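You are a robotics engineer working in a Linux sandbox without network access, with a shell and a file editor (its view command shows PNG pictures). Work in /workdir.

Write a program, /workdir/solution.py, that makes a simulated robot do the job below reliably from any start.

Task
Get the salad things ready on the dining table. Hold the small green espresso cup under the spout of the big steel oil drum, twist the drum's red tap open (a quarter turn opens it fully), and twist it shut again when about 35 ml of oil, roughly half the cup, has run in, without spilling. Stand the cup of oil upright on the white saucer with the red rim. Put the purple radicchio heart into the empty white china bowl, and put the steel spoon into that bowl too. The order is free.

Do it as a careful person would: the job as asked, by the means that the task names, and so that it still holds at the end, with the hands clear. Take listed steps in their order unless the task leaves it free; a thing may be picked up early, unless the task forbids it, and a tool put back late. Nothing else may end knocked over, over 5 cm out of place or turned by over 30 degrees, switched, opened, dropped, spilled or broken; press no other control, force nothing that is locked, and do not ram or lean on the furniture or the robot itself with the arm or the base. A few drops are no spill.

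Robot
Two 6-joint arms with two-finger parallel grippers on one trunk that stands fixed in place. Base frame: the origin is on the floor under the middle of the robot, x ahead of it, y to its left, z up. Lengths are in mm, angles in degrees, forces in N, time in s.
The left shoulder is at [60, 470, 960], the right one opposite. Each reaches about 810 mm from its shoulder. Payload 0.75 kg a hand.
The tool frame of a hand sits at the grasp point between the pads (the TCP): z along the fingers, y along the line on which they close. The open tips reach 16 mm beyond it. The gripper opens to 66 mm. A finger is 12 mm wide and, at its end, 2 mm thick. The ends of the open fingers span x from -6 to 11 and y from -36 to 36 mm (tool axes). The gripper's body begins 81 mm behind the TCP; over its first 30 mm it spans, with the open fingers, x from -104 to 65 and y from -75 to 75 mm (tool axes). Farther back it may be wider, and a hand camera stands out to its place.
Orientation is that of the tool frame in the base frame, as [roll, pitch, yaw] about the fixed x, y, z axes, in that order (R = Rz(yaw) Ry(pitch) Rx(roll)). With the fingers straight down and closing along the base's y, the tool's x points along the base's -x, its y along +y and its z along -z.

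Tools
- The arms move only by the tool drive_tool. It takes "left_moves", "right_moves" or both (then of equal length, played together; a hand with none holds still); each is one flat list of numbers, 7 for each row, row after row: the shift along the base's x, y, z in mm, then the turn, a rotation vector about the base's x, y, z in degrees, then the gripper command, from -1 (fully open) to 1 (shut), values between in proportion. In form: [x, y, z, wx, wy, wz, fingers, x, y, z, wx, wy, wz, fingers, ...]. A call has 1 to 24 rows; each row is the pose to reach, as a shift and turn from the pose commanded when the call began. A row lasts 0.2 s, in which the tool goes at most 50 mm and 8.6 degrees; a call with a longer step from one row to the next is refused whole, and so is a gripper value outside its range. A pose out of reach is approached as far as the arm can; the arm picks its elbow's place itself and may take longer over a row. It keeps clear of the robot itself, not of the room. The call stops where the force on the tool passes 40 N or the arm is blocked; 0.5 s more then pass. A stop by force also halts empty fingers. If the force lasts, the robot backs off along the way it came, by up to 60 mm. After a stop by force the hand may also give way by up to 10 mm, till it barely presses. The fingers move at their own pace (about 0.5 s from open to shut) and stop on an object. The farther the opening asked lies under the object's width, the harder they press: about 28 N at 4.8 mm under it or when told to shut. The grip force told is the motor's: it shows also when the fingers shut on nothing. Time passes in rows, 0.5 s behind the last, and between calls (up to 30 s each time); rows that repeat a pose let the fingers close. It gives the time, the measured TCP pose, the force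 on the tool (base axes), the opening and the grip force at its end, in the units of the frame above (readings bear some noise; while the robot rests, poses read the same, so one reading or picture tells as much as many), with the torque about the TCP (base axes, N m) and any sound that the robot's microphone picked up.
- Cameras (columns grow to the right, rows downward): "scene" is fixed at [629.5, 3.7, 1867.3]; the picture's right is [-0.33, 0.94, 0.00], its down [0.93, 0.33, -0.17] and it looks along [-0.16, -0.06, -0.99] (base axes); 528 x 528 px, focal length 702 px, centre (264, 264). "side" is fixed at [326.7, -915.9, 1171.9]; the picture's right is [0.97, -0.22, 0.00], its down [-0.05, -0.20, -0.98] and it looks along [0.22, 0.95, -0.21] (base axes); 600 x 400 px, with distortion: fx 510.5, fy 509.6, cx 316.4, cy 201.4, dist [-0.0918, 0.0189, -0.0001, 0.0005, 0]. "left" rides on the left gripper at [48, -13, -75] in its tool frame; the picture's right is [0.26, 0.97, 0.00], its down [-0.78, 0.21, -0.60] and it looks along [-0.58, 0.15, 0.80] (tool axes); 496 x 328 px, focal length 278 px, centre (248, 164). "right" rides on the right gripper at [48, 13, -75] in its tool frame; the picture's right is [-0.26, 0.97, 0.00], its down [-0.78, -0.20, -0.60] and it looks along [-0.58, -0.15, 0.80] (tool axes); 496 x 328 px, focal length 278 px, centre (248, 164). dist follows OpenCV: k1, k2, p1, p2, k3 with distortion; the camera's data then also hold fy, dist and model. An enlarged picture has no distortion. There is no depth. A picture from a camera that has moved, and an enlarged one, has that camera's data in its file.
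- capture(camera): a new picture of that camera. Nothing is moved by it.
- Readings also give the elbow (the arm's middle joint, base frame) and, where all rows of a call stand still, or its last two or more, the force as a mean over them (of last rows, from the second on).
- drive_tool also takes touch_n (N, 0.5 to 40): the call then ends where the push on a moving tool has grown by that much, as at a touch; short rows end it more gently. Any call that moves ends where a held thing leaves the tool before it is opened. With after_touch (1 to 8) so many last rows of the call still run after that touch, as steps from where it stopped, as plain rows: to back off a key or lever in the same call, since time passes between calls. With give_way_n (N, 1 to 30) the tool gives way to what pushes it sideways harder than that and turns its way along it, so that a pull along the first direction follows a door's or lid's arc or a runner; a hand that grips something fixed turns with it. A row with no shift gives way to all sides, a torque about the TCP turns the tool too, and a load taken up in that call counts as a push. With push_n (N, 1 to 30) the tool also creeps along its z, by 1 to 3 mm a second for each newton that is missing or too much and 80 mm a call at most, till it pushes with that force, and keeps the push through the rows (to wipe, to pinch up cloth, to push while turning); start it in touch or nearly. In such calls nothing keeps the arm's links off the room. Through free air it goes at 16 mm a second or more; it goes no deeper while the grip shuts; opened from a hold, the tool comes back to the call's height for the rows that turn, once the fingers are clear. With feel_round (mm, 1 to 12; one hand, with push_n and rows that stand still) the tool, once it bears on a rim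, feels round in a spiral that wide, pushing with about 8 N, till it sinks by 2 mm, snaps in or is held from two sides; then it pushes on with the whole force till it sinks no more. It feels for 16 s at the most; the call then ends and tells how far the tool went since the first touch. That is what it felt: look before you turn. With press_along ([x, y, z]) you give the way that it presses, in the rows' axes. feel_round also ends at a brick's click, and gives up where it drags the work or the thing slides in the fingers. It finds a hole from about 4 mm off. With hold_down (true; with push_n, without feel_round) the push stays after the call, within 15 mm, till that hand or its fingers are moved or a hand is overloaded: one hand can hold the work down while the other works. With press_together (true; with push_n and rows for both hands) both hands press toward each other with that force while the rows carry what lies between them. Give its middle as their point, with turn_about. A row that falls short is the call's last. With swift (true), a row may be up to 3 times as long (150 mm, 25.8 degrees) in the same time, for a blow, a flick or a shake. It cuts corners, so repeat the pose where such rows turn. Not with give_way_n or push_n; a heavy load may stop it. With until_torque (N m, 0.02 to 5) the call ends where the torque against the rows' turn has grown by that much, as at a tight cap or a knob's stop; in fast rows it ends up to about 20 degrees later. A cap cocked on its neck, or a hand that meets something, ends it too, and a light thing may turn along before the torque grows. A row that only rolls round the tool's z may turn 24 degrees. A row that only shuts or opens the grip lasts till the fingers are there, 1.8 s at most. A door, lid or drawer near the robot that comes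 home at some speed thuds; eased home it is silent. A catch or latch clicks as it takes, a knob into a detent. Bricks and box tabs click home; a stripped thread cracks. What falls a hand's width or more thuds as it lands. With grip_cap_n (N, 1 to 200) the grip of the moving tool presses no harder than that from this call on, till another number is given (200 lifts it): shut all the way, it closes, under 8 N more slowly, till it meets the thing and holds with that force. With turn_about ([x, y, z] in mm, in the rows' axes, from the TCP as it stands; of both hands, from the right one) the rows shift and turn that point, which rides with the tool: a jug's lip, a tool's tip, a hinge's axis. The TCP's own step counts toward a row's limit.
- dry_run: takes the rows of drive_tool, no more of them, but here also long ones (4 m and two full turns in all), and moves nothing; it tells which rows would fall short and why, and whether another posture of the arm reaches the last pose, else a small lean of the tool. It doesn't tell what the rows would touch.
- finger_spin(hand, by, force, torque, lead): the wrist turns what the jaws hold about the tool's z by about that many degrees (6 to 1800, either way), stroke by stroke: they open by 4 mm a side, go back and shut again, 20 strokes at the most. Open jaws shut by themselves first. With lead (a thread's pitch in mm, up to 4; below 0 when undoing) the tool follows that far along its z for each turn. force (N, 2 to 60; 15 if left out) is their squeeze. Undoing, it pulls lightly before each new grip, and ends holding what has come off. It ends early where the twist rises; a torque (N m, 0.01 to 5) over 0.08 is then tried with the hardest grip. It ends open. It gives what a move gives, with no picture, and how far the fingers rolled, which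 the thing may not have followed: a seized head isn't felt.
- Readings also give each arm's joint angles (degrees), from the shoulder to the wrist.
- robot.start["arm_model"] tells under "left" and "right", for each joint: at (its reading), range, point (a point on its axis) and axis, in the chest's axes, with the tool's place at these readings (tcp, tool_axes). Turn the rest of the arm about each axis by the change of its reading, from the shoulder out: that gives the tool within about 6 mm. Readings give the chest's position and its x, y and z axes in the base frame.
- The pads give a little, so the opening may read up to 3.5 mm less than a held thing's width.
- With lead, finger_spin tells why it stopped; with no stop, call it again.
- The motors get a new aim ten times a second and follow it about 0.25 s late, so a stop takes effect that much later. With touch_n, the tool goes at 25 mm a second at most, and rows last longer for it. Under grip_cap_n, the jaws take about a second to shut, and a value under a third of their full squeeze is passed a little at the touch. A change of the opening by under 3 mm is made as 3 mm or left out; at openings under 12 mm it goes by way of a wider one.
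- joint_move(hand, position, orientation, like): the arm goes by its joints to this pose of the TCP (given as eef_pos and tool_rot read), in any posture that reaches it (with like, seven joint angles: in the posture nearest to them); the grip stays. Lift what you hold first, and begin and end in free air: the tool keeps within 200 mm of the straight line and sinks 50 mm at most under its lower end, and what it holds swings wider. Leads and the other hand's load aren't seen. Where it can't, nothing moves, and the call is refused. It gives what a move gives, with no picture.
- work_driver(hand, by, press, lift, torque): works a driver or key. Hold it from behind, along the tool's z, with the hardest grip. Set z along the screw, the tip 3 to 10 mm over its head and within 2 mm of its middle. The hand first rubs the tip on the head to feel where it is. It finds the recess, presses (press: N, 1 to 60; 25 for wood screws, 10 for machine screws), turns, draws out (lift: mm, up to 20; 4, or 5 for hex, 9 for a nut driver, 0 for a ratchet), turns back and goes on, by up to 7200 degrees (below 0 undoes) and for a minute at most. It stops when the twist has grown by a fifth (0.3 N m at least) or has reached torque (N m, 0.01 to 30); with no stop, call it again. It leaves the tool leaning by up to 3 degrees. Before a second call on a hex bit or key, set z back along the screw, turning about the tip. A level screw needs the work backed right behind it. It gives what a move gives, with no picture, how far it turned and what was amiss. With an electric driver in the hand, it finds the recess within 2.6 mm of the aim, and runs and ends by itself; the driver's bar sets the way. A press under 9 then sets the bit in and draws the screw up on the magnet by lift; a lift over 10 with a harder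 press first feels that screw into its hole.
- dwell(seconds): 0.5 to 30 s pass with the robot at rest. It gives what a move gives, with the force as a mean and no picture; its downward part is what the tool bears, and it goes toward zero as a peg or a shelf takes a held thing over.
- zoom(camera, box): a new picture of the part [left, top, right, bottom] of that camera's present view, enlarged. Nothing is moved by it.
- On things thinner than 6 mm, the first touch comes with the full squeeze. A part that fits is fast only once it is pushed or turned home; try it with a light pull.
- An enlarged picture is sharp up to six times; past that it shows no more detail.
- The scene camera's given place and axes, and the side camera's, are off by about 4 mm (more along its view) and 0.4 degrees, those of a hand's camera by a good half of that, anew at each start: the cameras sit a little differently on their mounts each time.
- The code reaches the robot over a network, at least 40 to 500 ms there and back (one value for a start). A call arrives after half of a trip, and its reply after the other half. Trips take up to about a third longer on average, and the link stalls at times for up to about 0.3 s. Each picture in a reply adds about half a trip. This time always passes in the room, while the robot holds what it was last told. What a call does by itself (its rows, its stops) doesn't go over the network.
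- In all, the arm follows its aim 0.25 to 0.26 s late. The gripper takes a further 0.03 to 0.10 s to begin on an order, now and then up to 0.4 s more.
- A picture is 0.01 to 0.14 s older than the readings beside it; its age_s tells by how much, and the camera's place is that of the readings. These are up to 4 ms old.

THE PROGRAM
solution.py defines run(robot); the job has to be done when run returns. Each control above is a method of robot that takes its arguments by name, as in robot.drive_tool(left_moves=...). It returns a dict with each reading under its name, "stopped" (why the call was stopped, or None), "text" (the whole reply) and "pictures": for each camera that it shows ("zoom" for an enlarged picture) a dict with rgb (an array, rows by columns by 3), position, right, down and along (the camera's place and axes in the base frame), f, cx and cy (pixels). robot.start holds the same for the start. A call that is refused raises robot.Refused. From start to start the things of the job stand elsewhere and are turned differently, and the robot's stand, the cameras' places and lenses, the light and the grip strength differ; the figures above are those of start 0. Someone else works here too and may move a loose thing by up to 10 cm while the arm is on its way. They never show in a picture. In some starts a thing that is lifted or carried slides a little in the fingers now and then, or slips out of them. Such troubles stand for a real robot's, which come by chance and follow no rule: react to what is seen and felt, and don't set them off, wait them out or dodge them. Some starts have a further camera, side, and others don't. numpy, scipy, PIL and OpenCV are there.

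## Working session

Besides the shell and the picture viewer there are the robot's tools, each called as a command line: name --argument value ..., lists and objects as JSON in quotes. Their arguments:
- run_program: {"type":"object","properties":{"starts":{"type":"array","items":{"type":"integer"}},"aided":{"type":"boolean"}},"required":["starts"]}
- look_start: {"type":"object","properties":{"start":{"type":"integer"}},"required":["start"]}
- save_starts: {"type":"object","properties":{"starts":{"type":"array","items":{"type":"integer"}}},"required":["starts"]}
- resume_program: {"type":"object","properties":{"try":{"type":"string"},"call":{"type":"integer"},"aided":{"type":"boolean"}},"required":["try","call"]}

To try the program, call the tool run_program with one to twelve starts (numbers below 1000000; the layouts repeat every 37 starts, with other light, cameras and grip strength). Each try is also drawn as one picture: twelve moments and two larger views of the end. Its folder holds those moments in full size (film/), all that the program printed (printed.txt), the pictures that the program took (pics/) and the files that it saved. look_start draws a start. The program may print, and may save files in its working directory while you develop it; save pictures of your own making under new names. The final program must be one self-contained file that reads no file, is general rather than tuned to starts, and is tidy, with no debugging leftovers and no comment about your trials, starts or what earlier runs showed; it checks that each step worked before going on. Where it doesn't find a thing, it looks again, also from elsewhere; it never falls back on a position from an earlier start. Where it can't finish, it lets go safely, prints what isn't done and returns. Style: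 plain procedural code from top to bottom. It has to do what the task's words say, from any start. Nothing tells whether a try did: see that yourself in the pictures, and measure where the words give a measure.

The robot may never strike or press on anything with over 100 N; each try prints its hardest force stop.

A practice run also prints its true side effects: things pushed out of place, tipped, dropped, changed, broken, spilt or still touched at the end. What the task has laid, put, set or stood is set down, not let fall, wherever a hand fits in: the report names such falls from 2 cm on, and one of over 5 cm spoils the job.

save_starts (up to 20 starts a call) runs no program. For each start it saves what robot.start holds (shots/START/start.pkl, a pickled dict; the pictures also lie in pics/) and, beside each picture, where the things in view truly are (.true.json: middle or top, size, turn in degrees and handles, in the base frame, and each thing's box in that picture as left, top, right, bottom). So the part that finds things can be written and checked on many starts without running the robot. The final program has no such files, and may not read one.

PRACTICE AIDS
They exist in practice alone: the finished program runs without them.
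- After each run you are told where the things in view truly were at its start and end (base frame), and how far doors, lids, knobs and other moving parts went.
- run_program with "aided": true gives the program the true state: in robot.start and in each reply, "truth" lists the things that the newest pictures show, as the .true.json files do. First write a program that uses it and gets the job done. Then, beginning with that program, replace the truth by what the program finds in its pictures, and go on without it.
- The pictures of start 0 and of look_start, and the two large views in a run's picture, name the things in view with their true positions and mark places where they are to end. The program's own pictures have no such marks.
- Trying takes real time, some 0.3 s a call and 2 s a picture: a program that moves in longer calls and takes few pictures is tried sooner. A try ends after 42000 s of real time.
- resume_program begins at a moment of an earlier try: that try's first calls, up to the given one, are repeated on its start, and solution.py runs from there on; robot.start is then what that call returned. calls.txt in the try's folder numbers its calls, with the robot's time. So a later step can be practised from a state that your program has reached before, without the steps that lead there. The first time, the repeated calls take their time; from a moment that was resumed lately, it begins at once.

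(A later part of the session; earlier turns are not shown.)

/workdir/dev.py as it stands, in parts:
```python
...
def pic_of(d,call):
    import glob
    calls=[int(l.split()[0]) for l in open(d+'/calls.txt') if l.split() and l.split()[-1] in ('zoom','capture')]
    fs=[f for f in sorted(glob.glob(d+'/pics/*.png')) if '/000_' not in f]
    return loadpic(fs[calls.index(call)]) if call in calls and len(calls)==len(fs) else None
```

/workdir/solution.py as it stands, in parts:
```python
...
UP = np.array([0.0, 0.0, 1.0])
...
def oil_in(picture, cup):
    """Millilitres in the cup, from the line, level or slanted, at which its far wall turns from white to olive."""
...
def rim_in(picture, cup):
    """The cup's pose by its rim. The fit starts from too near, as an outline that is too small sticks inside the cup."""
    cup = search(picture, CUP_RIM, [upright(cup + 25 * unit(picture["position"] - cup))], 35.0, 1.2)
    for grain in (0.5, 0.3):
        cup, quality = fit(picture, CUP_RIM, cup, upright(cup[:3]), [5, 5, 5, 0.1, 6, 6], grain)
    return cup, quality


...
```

```bash
cd /workdir && cmp solution.py final_candidate3.py && echo same && ls runs | tail -15 && cat to8.py && cat mont.py && ls runs/074_start301 runs/074_start301/film && ls runs/074_start301/pics | tail -30
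```

```text
same
072_start61
072_start92
073_start249
074_start301
074_start302
074_start303
074_start304
074_start305
074_start306
074_start307
074_start308
074_start309
074_start310
074_start311
074_start312
import glob,pickle,re,sys,warnings,os,json; warnings.simplefilter('ignore')
exec(''.join(open(f).read() for f in sorted(glob.glob('src/*.py'))))
from PIL import Image
np.set_printoptions(precision=1,suppress=True,linewidth=200)
class R:
    def __init__(s,f,start): s.f=f; s.start=start
    def zoom(s,**k):
        p={k:np.array(v) for k,v in json.load(open(s.f[:-3]+'json')).items()}; p['rgb']=np.array(Image.open(s.f).convert('RGB')); return dict(pictures=dict(zoom=p))
def one(f):
    d=f.rsplit('/',1)[0]; n=int(f.split('state_')[1][:3]); a,t,s,o=pickle.load(open(f,'rb')); arms.update(a); things.clear(); things.update(t)
    log=open(d+'/log.txt').read(); m=re.search(r'\[(%d|%d) \d+s\] cup is off (\w+) \[([^\]]*)\]'%(n,n-1),log)
    if not m: return None
    true=np.array(m.group(3).split(),float)
    if m.group(2)=='True':
        q=arms['left']['joints']-[3.3,0,0,0,0,0,0]; arms['left']['tcp']=arms['left']['tcp']+arm_pose('left',q)[0]-arm_pose('left',arms['left']['joints'])[0]
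    under=placed(UNDER_SPOUT+3*UP,things['lever'])
    # the picture of this check: the scene zoom that is centred on the place under the spout
    for g in sorted(glob.glob(d+'/pics/*_zoom.png')):
        j=json.load(open(g[:-3]+'json')); p={k:np.array(v) for k,v in j.items()}
        if p['position'][2]>1500 and int(os.path.basename(g)[:3])>=int(m.group(1)):
            w,h=Image.open(g).size
            if abs(project(p,under)-(w/2+0.5j*h))<12: break
    else: return None
    p=look(R(g,s),'scene',under,75.0); out=[]
    for k in range(2):
        if k: p['seen']&=~behind(p,placed(LEVER,things['lever']),0.001)
        share=sample(p['seen'],project(p,under+CUP_MOUTH)).mean(); c,q=find_on_table(p,'cup',under,20.0,1.0)
        out+=[share,q,length((local(c[:3],things['lever'])-true)[:2])]
    return d[5:],n,np.array(out)
if __name__=='__main__':
    from multiprocessing import Pool
    Rs=[r for r in Pool(2).map(one,sorted(glob.glob('runs/04[2-9]*/state_*_hold_under_spout.pkl'))) if r]
    np.set_printoptions(precision=2)
    for r in sorted(Rs,key=lambda r:r[2][3]): print(*r)
import sys,cv2,numpy as np,glob,os
out=sys.argv[1]; size=int(sys.argv[2]); cols=int(sys.argv[3]); files=sys.argv[4:]
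ims=[]
for f in files:
    im=cv2.imread(f)
    h,w=im.shape[:2]; s=size/max(h,w)
    im=cv2.resize(im,(int(w*s),int(h*s)),interpolation=cv2.INTER_AREA if s<1 else cv2.INTER_CUBIC)
    c=np.zeros((size,size,3),np.uint8); c[:im.shape[0],:im.shape[1]]=im
    cv2.putText(c,os.path.basename(f),(4,16),0,0.55,(0,255,255),2)
    ims.append(c)
while len(ims)%cols: ims.append(np.zeros((size,size,3),np.uint8))
cv2.imwrite(out,np.vstack([np.hstack(ims[i:i+cols]) for i in range(0,len(ims),cols)]))
runs/074_start301:
calls.txt
film
film.png
pics
printed.txt
solution.py

runs/074_start301/film:
00_0s.png
01_7s.png
02_25s.png
03_47s.png
04_71s.png
05_96s.png
06_123s.png
07_162s.png
08_206s.png
09_243s.png
10_303s.png
11_363s.png
187_right.json
187_right.png
188_zoom.json
188_zoom.png
189_zoom.json
189_zoom.png
200_zoom.json
200_zoom.png
201_right.json
201_right.png
202_zoom.json
202_zoom.png
217_zoom.json
217_zoom.png
220_zoom.json
220_zoom.png
221_zoom.json
221_zoom.png
224_zoom.json
224_zoom.png
225_zoom.json
225_zoom.png
226_left.json
226_left.png
239_zoom.json
239_zoom.png
240_zoom.json
240_zoom.png
241_zoom.json
241_zoom.png
```

```bash
cd /workdir && grep -n "^def " solution.py && sed -n '/^def rim_in/,/^def stand_cup/p' solution.py | head -420
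```

```text
41:def unit(v):
46:def length(v):
50:def turn(rotation_vector):
54:def turn_of(matrix):
58:def euler(order, *angles):
64:def level(heading):
69:def heading_of(v):
73:def wrap(angle):
77:def grid(*values):
81:def ring(radius, z, count=36):
85:def axes_of(x):
89:def placed(points, x):
93:def local(points, x):
97:def upright(point, yaw=0.0):
101:def spread(points, origin, axes):
105:def tool_axes(heading, dip, roll=0.0):
112:def arm_pose(hand, q):
120:def reach_with(hand, point, wrist, hand_length=WRIST):
132:def wrist_angles(hand, inner, twist):
139:def arm_joints(hand, tcp, axes):
149:def nearest_joints(hand, tcp, axes, like):
160:def joint_room(q):
167:def take_readings(reply):
175:def pose(hand):
179:def short_steps(hand, before, aim):
188:def swing_to(robot, hand, q):
200:def drive(robot, hand, aims, widths=None, **options):
228:def follow(robot, hand, path, widths=None, free=True):
248:def eased(count):
253:def line(hand, tcp, axes, step):
266:def rear_up(robot, hand):
275:def persist(robot, hand, plan, width=None, free=True):
292:def move(robot, hand, tcp, axes=None, step=25.0, width=None, free=True):
297:def trim_height(robot, hand, z):
307:def swivel(robot, hand, q, offsets, width=None):
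318:def set_fingers(robot, hand, width, rows=4, **options):
325:def solid_of(profile):
329:def rounded_box(xs, half_width, half_height):
365:def project(picture, points):
371:def sample(image, pixels):
377:def hull_of(pixels):
381:def behind(picture, points, margin=0.0):
390:def facing(picture, centre, radius, grain, along=None):
408:def redness(rgb):
413:def purpleness(rgb):
417:def edges(view, shade, blur):
429:def contour(view, model, x, count=60):
445:def size_of(model):
449:def search(picture, model, guesses, reach, grain, along=None):
471:def fit(picture, model, x, guess, doubt, grain=0.5):
495:def find_on_table(picture, name, centre, reach, grain):
504:def find_near(picture, model, guess, reach):
516:def handle_yaw(picture, cup):
523:def look(robot, camera, centre=None, radius=None, whole=None):
546:def table_space():
553:def search_table(picture, name):
565:def from_above(robot, name, guess, sure=None):
575:def seen_from_above(robot, name, guess):
582:def has_stayed(robot, name):
616:def hand_parts(width):
624:def hand_points(width):
634:def corner_distance(a, b):
638:def distances_to(name, points):
653:def clearances(points, skip=()):
659:def crowding(points, skip=(), room=ROOMY):
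663:def strain(hand, tcp, axes):
670:def best_of(cost, bounds):
676:def way_out(axes):
681:def arc_to(hand, q, pace):
694:def travel(robot, hand, q):
698:def park(robot, hand):
716:def holding(hand):
721:def find(robot, name):
744:def survey(robot, names):
754:def carried(tcp, axes, before, after):
759:def back_away(robot, hand, by):
764:def view_pose(tcp, axes, x, z, pitch=0.0):
770:def close_in(robot, hand, name, tcp, axes, views):
787:def touch_down(robot, hand, depth):
799:def grip(robot, hand, name, tcp, axes):
810:def as_read(hand, tcp, axes):
816:def let_go(robot, hand, width=WIDE, by=70.0):
822:def cup_tilt(robot):
838:def stand_cup(robot, depth):
849:def put_down(robot, hand):
865:def radicchio_grasp():
886:def pick_radicchio(robot):
892:def spoon_grasp():
910:def spoon_view(tcp, axes):
919:def pick_spoon(robot):
929:def place_in_bowl(name, width):
957:def lower_into_bowl(robot, name, width):
974:def lies_in_bowl(robot, name):
990:def put_in_bowl(robot, name):
1013:def cup_grasp(centre, skew=0.0, dip=CUP_DIP):
1019:def skew_costs(centre, skip=(), dip=CUP_DIP):
1025:def take_cup(robot, tcp, axes):
1030:def turn_cup(robot, centre, skews):
1037:def pick_cup(robot):
1053:def upright_at(q, tcp, cup_axis):
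1062:def move_cup(robot, centre, skew=0.0):
1078:def lift_cup(robot, by):
1082:def slide_cup(robot, by):
1086:def draw_cup_out(robot):
1092:def hover_cup(robot):
1102:def cup_is_off(robot, point, by):
1113:def stand_beside_spout(robot):
1129:def hold_under_spout(robot):
1154:def fork_pose(lever, slant, offset=(0.0, 0.0, 0.0)):
1162:def fork_slant():
1173:def watch_pose(lever, slant):
1179:def unturned(lever):
1185:def feel_lever(robot, slant):
1204:def straddle(robot, lever, slant, out=0.0, aside=0.0):
1215:def press_shut(robot, q, stop, extra):
1220:def withdraw(robot, lever, slant):
1226:def twist_tap(robot, lever, slant, rows):
1250:def lever_angle(robot, lever):
1261:def make_sure_shut(robot, slant):
1275:def oil_in(picture, cup):
1291:def rim_in(picture, cup):
1299:def measure_oil(robot, lever, expected):
1317:def draw_oil(robot, slant):
1339:def work_tap(robot, work):
1353:def bring_under_spout(robot):
1360:def fill_cup(robot):
1370:def carry_cup(robot, centre):
1374:def centre_over_saucer(robot):
1394:def stands_on_saucer(robot):
1400:def serve_cup(robot):
1410:def check_tap(robot):
1418:def get_ready(robot):
1431:def attempt(robot, failure, step, *arguments):
1442:def run(robot):
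def rim_in(picture, cup):
    """The cup's pose by its rim. The fit starts from too near, as an outline that is too small sticks inside the cup."""
    cup = search(picture, CUP_RIM, [upright(cup + 25 * unit(picture["position"] - cup))], 35.0, 1.2)
    for grain in (0.5, 0.3):
        cup, quality = fit(picture, CUP_RIM, cup, upright(cup[:3]), [5, 5, 5, 0.1, 6, 6], grain)
    return cup, quality


def measure_oil(robot, lever, expected):
    """Read the level with the right hand's camera; an unclear or surprising reading is repeated from other places."""
    under = placed(UNDER_SPOUT + 8 * UP, lever)
    readings = []
    for looks_left in (3, 2, 1, 0):
        picture = look(robot, "right", under + 20 * UP, 50.0, look(robot, "right"))
        cup, quality = rim_in(picture, under)
        ml = oil_in(picture, cup)
        if quality > 0.4 and (ml or (looks_left < 2 and not oil["ml"])):
            readings.append(ml)
            if len(readings) > 1 or not oil["ml"] or abs(ml - expected) < 3:
                break
        move(robot, "right", pose("right")[0] + 12 * level(lever[3] + 90) + 8 * UP, step=12.0)
    if not readings:
        raise Unfinished("the oil's level could not be seen")
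    return min(readings, key=lambda reading: abs(reading - expected))


def draw_oil(robot, slant):
    """Let the oil in by brisk turns of the tap, each timed by what the earlier ones brought."""
    lever, flow = None, USUAL_FLOW
    for _ in range(10):
        if oil["ml"] > OIL_ML - 2.5 or oil["seconds"] > 9.0 or not holding("left") or cup_is_off(robot, 0.0, 18.0):
            return
        if lever is None:
            lever = feel_lever(robot, slant)
            continue
        if oil["seconds"]:
            flow = max(oil["ml"] / oil["seconds"], USUAL_FLOW / 2)
        rows = int(np.clip(round(min(OIL_ML - oil["ml"], MOST_AT_ONCE) / flow / 0.2) - 1, 1, 16))
        oil["lever"] = lever
        twisted = twist_tap(robot, lever, slant, rows)
        make_sure_shut(robot, slant)
        if twisted:
            oil["seconds"] += 0.2 * (rows + 1)
            oil["ml"] = measure_oil(robot, lever, flow * oil["seconds"])
        else:
            lever = None


def work_tap(robot, work):
    """Bring the right hand to the tap for some work; then take it away again, and a held cup from under the spout."""
    slant = fork_slant()
    ready = arm_joints("right", *fork_pose(things["lever"], slant, (40, 40, 60)))
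    try:
        if travel(robot, "right", np.r_[PARKED[:4], ready[4:]]) and travel(robot, "right", ready):
            work(robot, slant)
    finally:
        back_away(robot, "right", 90.0)
        park(robot, "right")
        if holding("left") and not (hover_cup(robot) and draw_cup_out(robot)):
            put_down(robot, "left")


def bring_under_spout(robot):
    for _ in range(3):
        if holding("left") and stand_beside_spout(robot) and hold_under_spout(robot):
            return True
    return False


def fill_cup(robot):
    for _ in range(5):
        if pick_cup(robot) and bring_under_spout(robot):
            work_tap(robot, draw_oil)
        if oil["ml"] > OIL_ML - 5:
            return
        put_down(robot, "left")
    raise Unfinished(f"about {oil['ml']:.0f} ml ran in")


def carry_cup(robot, centre):
    return move_cup(robot, centre, SKEWS[skew_costs(centre - 29 * UP).argmin()])


def centre_over_saucer(robot):
    """Carry the cup over the saucer and centre it there by what the scene camera shows of both.

    A saucer that has been moved may lie hidden under the hand, so it is looked for from where the cup came.
    """
    arm = arms["left"]
    start = arm["tcp"] - arm["bias"][0] - 14 * UP
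    for _ in range(7):
        over = things["saucer"][:3] + 50 * UP
        if not carry_cup(robot, over):
            return
        if has_stayed(robot, "saucer"):
            cup = from_above(robot, "cup", over)
            if cup is None or length(cup[:2] - over[:2]) < 5:
                return
            arm["bias"][0][:2] = (arm["tcp"] - cup_grasp(cup[:3])[0])[:2]
        elif not (carry_cup(robot, start) and survey(robot, ["saucer"])):
            return


def stands_on_saucer(robot):
    find(robot, "saucer")
    return (seen_from_above(robot, "cup", things["saucer"][:3] + 21 * UP)
            and length(things["cup"][:2] - things["saucer"][:2]) < 14)


def serve_cup(robot):
    for _ in range(4):
        if survey(robot, ["saucer"]) and (holding("left") or pick_cup(robot)) and lift_cup(robot, 28.0):
            centre_over_saucer(robot)
        put_down(robot, "left")
        if stands_on_saucer(robot):
            return
    raise Unfinished("it could not be held")


def check_tap(robot):
    """The tap has to be shut still when all else is done."""
    if "lever" in things and oil["lever"] is not None and lever_angle(robot, oil["lever"]) > 3:
        work_tap(robot, make_sure_shut)


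# The job

def get_ready(robot):
    things.clear()
    doubted.clear()
    oil.update(ml=0.0, seconds=0.0, lever=None)
    for hand in SHOULDER:
        arms[hand] = dict(width=WIDE, load=NOTHING, sag=USUAL_SAG, bias=(np.zeros(3), np.eye(3)))
    take_readings(robot.start)
    for hand, arm in arms.items():
        arm["aim"] = arm["joints"] - arm["sag"]
        swing_to(robot, hand, PARKED)
        park(robot, hand)


def attempt(robot, failure, step, *arguments):
    try:
        step(robot, *arguments)
    except (Unfinished, robot.Refused) as reason:
        print(f"Not done: {failure} ({reason}).")
        for hand in arms:
            if len(arms[hand]["load"]):
                put_down(robot, hand)
            park(robot, hand)


def run(robot):
    get_ready(robot)
    survey(robot, MODELS)
    attempt(robot, "the spoon is not in the bowl", put_in_bowl, "spoon")
    survey(robot, ["saucer", "cup"])
    attempt(robot, "the radicchio is not in the bowl", put_in_bowl, "radicchio")
    survey(robot, ["saucer"])
    attempt(robot, "the cup is not half full of oil", fill_cup)
    attempt(robot, "the cup is not on the saucer", serve_cup)
    attempt(robot, "the tap is open", check_tap)
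```

```bash
cd /workdir && fs=""; for s in $(seq 301 312); do n=$(ls runs/074_start$s/pics/*_right.png | tail -1 | xargs basename | cut -c1-3); m=$(printf %03d $((10#$n+1))); f=runs/074_start$s/pics/${m}_zoom.png; ls $f; mkdir -p /tmp/oil; cp $f /tmp/oil/$s.png; cp ${f%png}json /tmp/oil/$s.json; fs="$fs /tmp/oil/$s.png"; done; python3 mont.py /tmp/oil074.png 400 4 $fs
```

```text
runs/074_start301/pics/202_zoom.png
runs/074_start303/pics/192_zoom.png
runs/074_start304/pics/188_zoom.png
runs/074_start305/pics/185_zoom.png
runs/074_start306/pics/197_zoom.png
runs/074_start307/pics/199_zoom.png
runs/074_start308/pics/195_zoom.png
runs/074_start309/pics/198_zoom.png
runs/074_start310/pics/197_zoom.png
runs/074_start311/pics/218_zoom.png
runs/074_start312/pics/206_zoom.pngls: cannot access 'runs/074_start302/pics/187_zoom.png': No such file or directory
cp: cannot stat 'runs/074_start302/pics/187_zoom.png': No such file or directory
cp: cannot stat 'runs/074_start302/pics/187_zoom.json': No such file or directory
[ WARN:0@0.015] global loadsave.cpp:275 findDecoder imread_('/tmp/oil/302.png'): can't open/read file: check file path/integrity
Traceback (most recent call last):
  File "/workdir/mont.py", line 6, in <module>
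    h,w=im.shape[:2]; s=size/max(h,w)
        ^^^^^^^^
AttributeError: 'NoneType' object has no attribute 'shape'
```

```bash
cd /workdir && ls runs/074_start302/pics | grep png | tail -22 | tr '\n' ' '; echo; sed -n 180,195p runs/074_start302/calls.txt | cut -c1-200; sed -n 523,545p solution.py; sed -n 1275,1290p solution.py
```

```text
160_zoom.png 170_zoom.png 171_right.png 172_zoom.png 173_zoom.png 185_zoom.png 186_right.png 188_zoom.png 201_left.png 211_zoom.png 212_zoom.png 213_scene.png 214_zoom.png 217_left.png 218_zoom.png 220_left.png 229_zoom.png 230_zoom.png 231_left.png 246_zoom.png 247_zoom.png 248_zoom.png 
180 293.5 s zoom
181 293.6 s zoom
182 293.9 s capture
183 294.1 s zoom
184 299.2 s drive_tool
185 300.8 s drive_tool
186 300.8 s capture
187 301.0 s zoom
188 302.6 s drive_tool
189 302.7 s capture
190 305.6 s drive_tool
191 308.6 s drive_tool
192 311.1 s drive_tool
193 314.1 s drive_tool
194 316.3 s drive_tool
195 321.8 s drive_tool
def look(robot, camera, centre=None, radius=None, whole=None):
    """A new picture, or an enlarged one of a ball of space in a whole picture; what hands or drum cover is unseen."""
    if centre is None:
        picture = robot.capture(camera=camera)["pictures"][camera]
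    else:
        whole = whole or robot.start["pictures"][camera]
        rows, columns = whole["rgb"].shape[:2]
        half = min(whole["f"] * radius / ((centre - whole["position"]) @ whole["along"]), rows / 2, columns / 2)
        middle = project(whole, centre)
        middle = np.clip([middle.real, middle.imag], half, [columns - half, rows - half])
        picture = robot.zoom(camera=camera, box=np.r_[middle - half, middle + half].astype(int).tolist())["pictures"]["zoom"]
    picture = {key: np.asarray(picture[key]) for key in ("rgb", "position", "right", "down", "along", "f", "cx", "cy")}
    if camera == "scene":
        parts = [spread(part, arm["tcp"] - arm["bias"][0], arm["axes"])
                 for arm in arms.values() for part in hand_parts(arm["gap"])]
        parts += [placed(DRUM, things["lever"])] if "lever" in things else []
        covers = [behind(picture, part, 0.006) for part in parts if centre is None or part[:, 2].max() > centre[2]]
    else:
        covers = [behind(picture, spread(part, *pose(camera)), 0.03) for part in hand_parts(arms[camera]["gap"])[:2]]
    picture["seen"] = ~np.any(covers, 0)
    return picture


def oil_in(picture, cup):
    """Millilitres in the cup, from the line, level or slanted, at which its far wall turns from white to olive."""
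    heights, around = np.arange(-20.0, 22.0, 0.25), np.arange(-70.0, 71.0, 2.0)
    eye = local(picture["position"], cup)
    z = heights[:, None, None] + np.outer(np.arange(-8, 9), np.sin(np.radians(around)))
    wall = np.interp(z, *CUP_INSIDE.T)[..., None] * level(heading_of(-eye) + around) + z[..., None] * UP
    at_rim = wall + (eye - wall) * (25.3 - wall[..., 2:]) / (eye[2] - wall[..., 2:])
    visible = length(at_rim[..., :2]) < 23
    visible = visible[6:] & visible[:-6]
    blue = np.log(sample(cv2.GaussianBlur(picture["rgb"][..., 2], (0, 0), 1.0), project(picture, placed(wall, cup))) + 10)
    score = (np.sum(np.tanh(2.5 * (blue[6:] - blue[:-6])).clip(-0.2) * visible, 2) / np.maximum(visible.sum(2), 30)).max(1)
    if score.max() < 0.5:
        return 0.0
    return float(np.pi * np.sum(np.interp(heights[:score.argmax() + 3], *CUP_INSIDE.T) ** 2) * 0.25 / 1000 + 3.5)
```

```bash
cd /workdir && cp runs/074_start302/pics/188_zoom.png /tmp/oil/302.png && cp runs/074_start302/pics/188_zoom.json /tmp/oil/302.json
cat > oilcheck.py <<'E'
import glob,sys,warnings,os,json; warnings.simplefilter('ignore')
exec(open('solution.py').read())
from PIL import Image
def load(f):
    p={k:np.array(v) for k,v in json.load(open(f[:-3]+'json')).items()}; p['rgb']=np.array(Image.open(f).convert('RGB')); p['seen']=np.ones(p['rgb'].shape[:2],bool); return p
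ims=[]
for d in sorted(glob.glob('runs/%s_start*'%sys.argv[1])):
    fs=sorted(glob.glob(d+'/pics/*.png')); zs=[fs[i+1] for i,f in enumerate(fs[:-1]) if f.endswith('_right.png') and fs[i+1].endswith('_zoom.png')]
    p=load(zs[-1]); h,w=p['rgb'].shape[:2]
    ray=p['along']+p['right']*(w/2-p['cx'])/p['f']+p['down']*(h/2-p['cy'])/p['f']
    best=None
    for z in (835,845,855,865):
        c=p['position']+ray*(z-p['position'][2])/ray[2]-20*UP
        cup,q=rim_in(p,c)
        if best is None or q>best[1]: best=(cup,q)
    cup,q=best; ml=oil_in(p,cup); print(d,os.path.basename(zs[-1]),'q %.2f ml %.1f'%(q,ml),np.round(cup,1))
    im=cv2.resize(p['rgb'][...,::-1].copy(),(400,400),interpolation=cv2.INTER_AREA); cv2.putText(im,'%s %.1f ml'%(d.split('start')[1],ml),(4,20),0,0.7,(0,255,255),2); ims.append(im)
while len(ims)%4: ims.append(np.zeros_like(ims[0]))
cv2.imwrite('/tmp/oil%s.png'%sys.argv[1],np.vstack([np.hstack(ims[i:i+4]) for i in range(0,len(ims),4)]))
E
python3 oilcheck.py 074
```

```text
runs/074_start301 202_zoom.png q 0.60 ml 35.1 [604.2  68.8 844.5   0.    3.6   2. ]
runs/074_start302 188_zoom.png q 0.53 ml 33.4 [590.3  73.9 820.1   0.   -1.9   1.3]
runs/074_start303 192_zoom.png q 0.57 ml 34.3 [6.037e+02 6.740e+01 8.338e+02 0.000e+00 1.000e+00 4.000e-01]
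runs/074_start304 188_zoom.png q 0.64 ml 35.1 [ 5.953e+02  6.890e+01  8.276e+02  0.000e+00 -3.000e-01 -2.700e+00]
runs/074_start305 185_zoom.png q 0.58 ml 36.4 [5.932e+02 7.480e+01 8.244e+02 0.000e+00 5.000e-01 4.000e-01]
runs/074_start306 197_zoom.png q 0.60 ml 33.8 [591.  146.6 829.    0.    1.    0. ]
runs/074_start307 199_zoom.png q 0.69 ml 33.4 [584.8  69.2 818.7   0.   -1.5  -2.5]
runs/074_start308 195_zoom.png q 0.64 ml 33.8 [ 6.035e+02  6.610e+01  8.270e+02  0.000e+00  2.000e-01 -3.500e+00]
runs/074_start309 198_zoom.png q 0.64 ml 36.4 [ 6.005e+02  6.760e+01  8.247e+02 -0.000e+00 -8.000e-01 -1.400e+00]
runs/074_start310 197_zoom.png q 0.80 ml 33.4 [ 6.404e+02  1.009e+02  8.300e+02 -0.000e+00 -2.000e-01 -1.400e+00]
runs/074_start311 218_zoom.png q 0.67 ml 34.3 [ 6.052e+02  6.550e+01  8.261e+02 -0.000e+00  1.000e-01 -2.300e+00]
runs/074_start312 206_zoom.png q 0.62 ml 36.0 [607.   61.5 842.6  -0.    1.1  -0.9]
```

View /tmp/oil074.png

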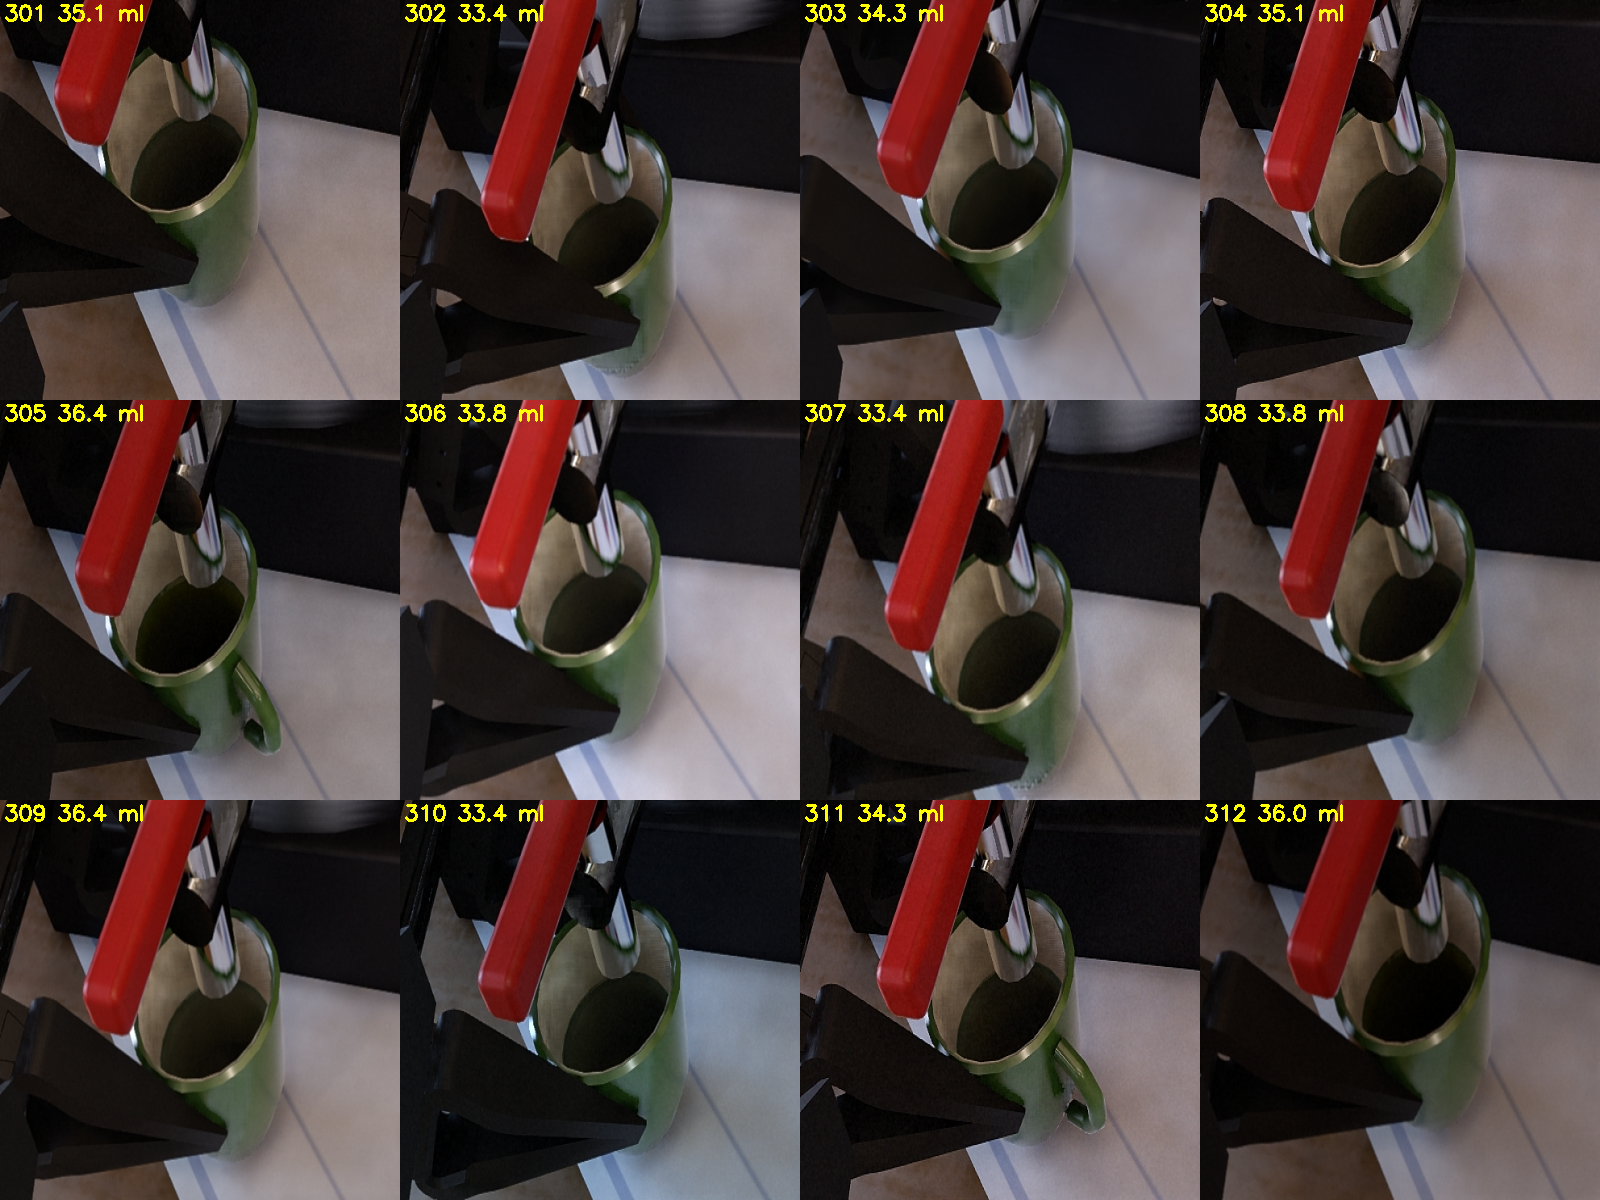

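```bash
cd /workdir && mkdir -p /tmp/end && for s in $(seq 301 312); do cp runs/074_start$s/film/11_*.png /tmp/end/$s.png; done; python3 -c "
from PIL import Image; print(Image.open('/tmp/end/301.png').size, Image.open('runs/074_start301/film.png').size)"; python3 mont.py /tmp/end074.png 480 4 /tmp/end/3*.png
```

```text
(640, 400) (1280, 1000)
```

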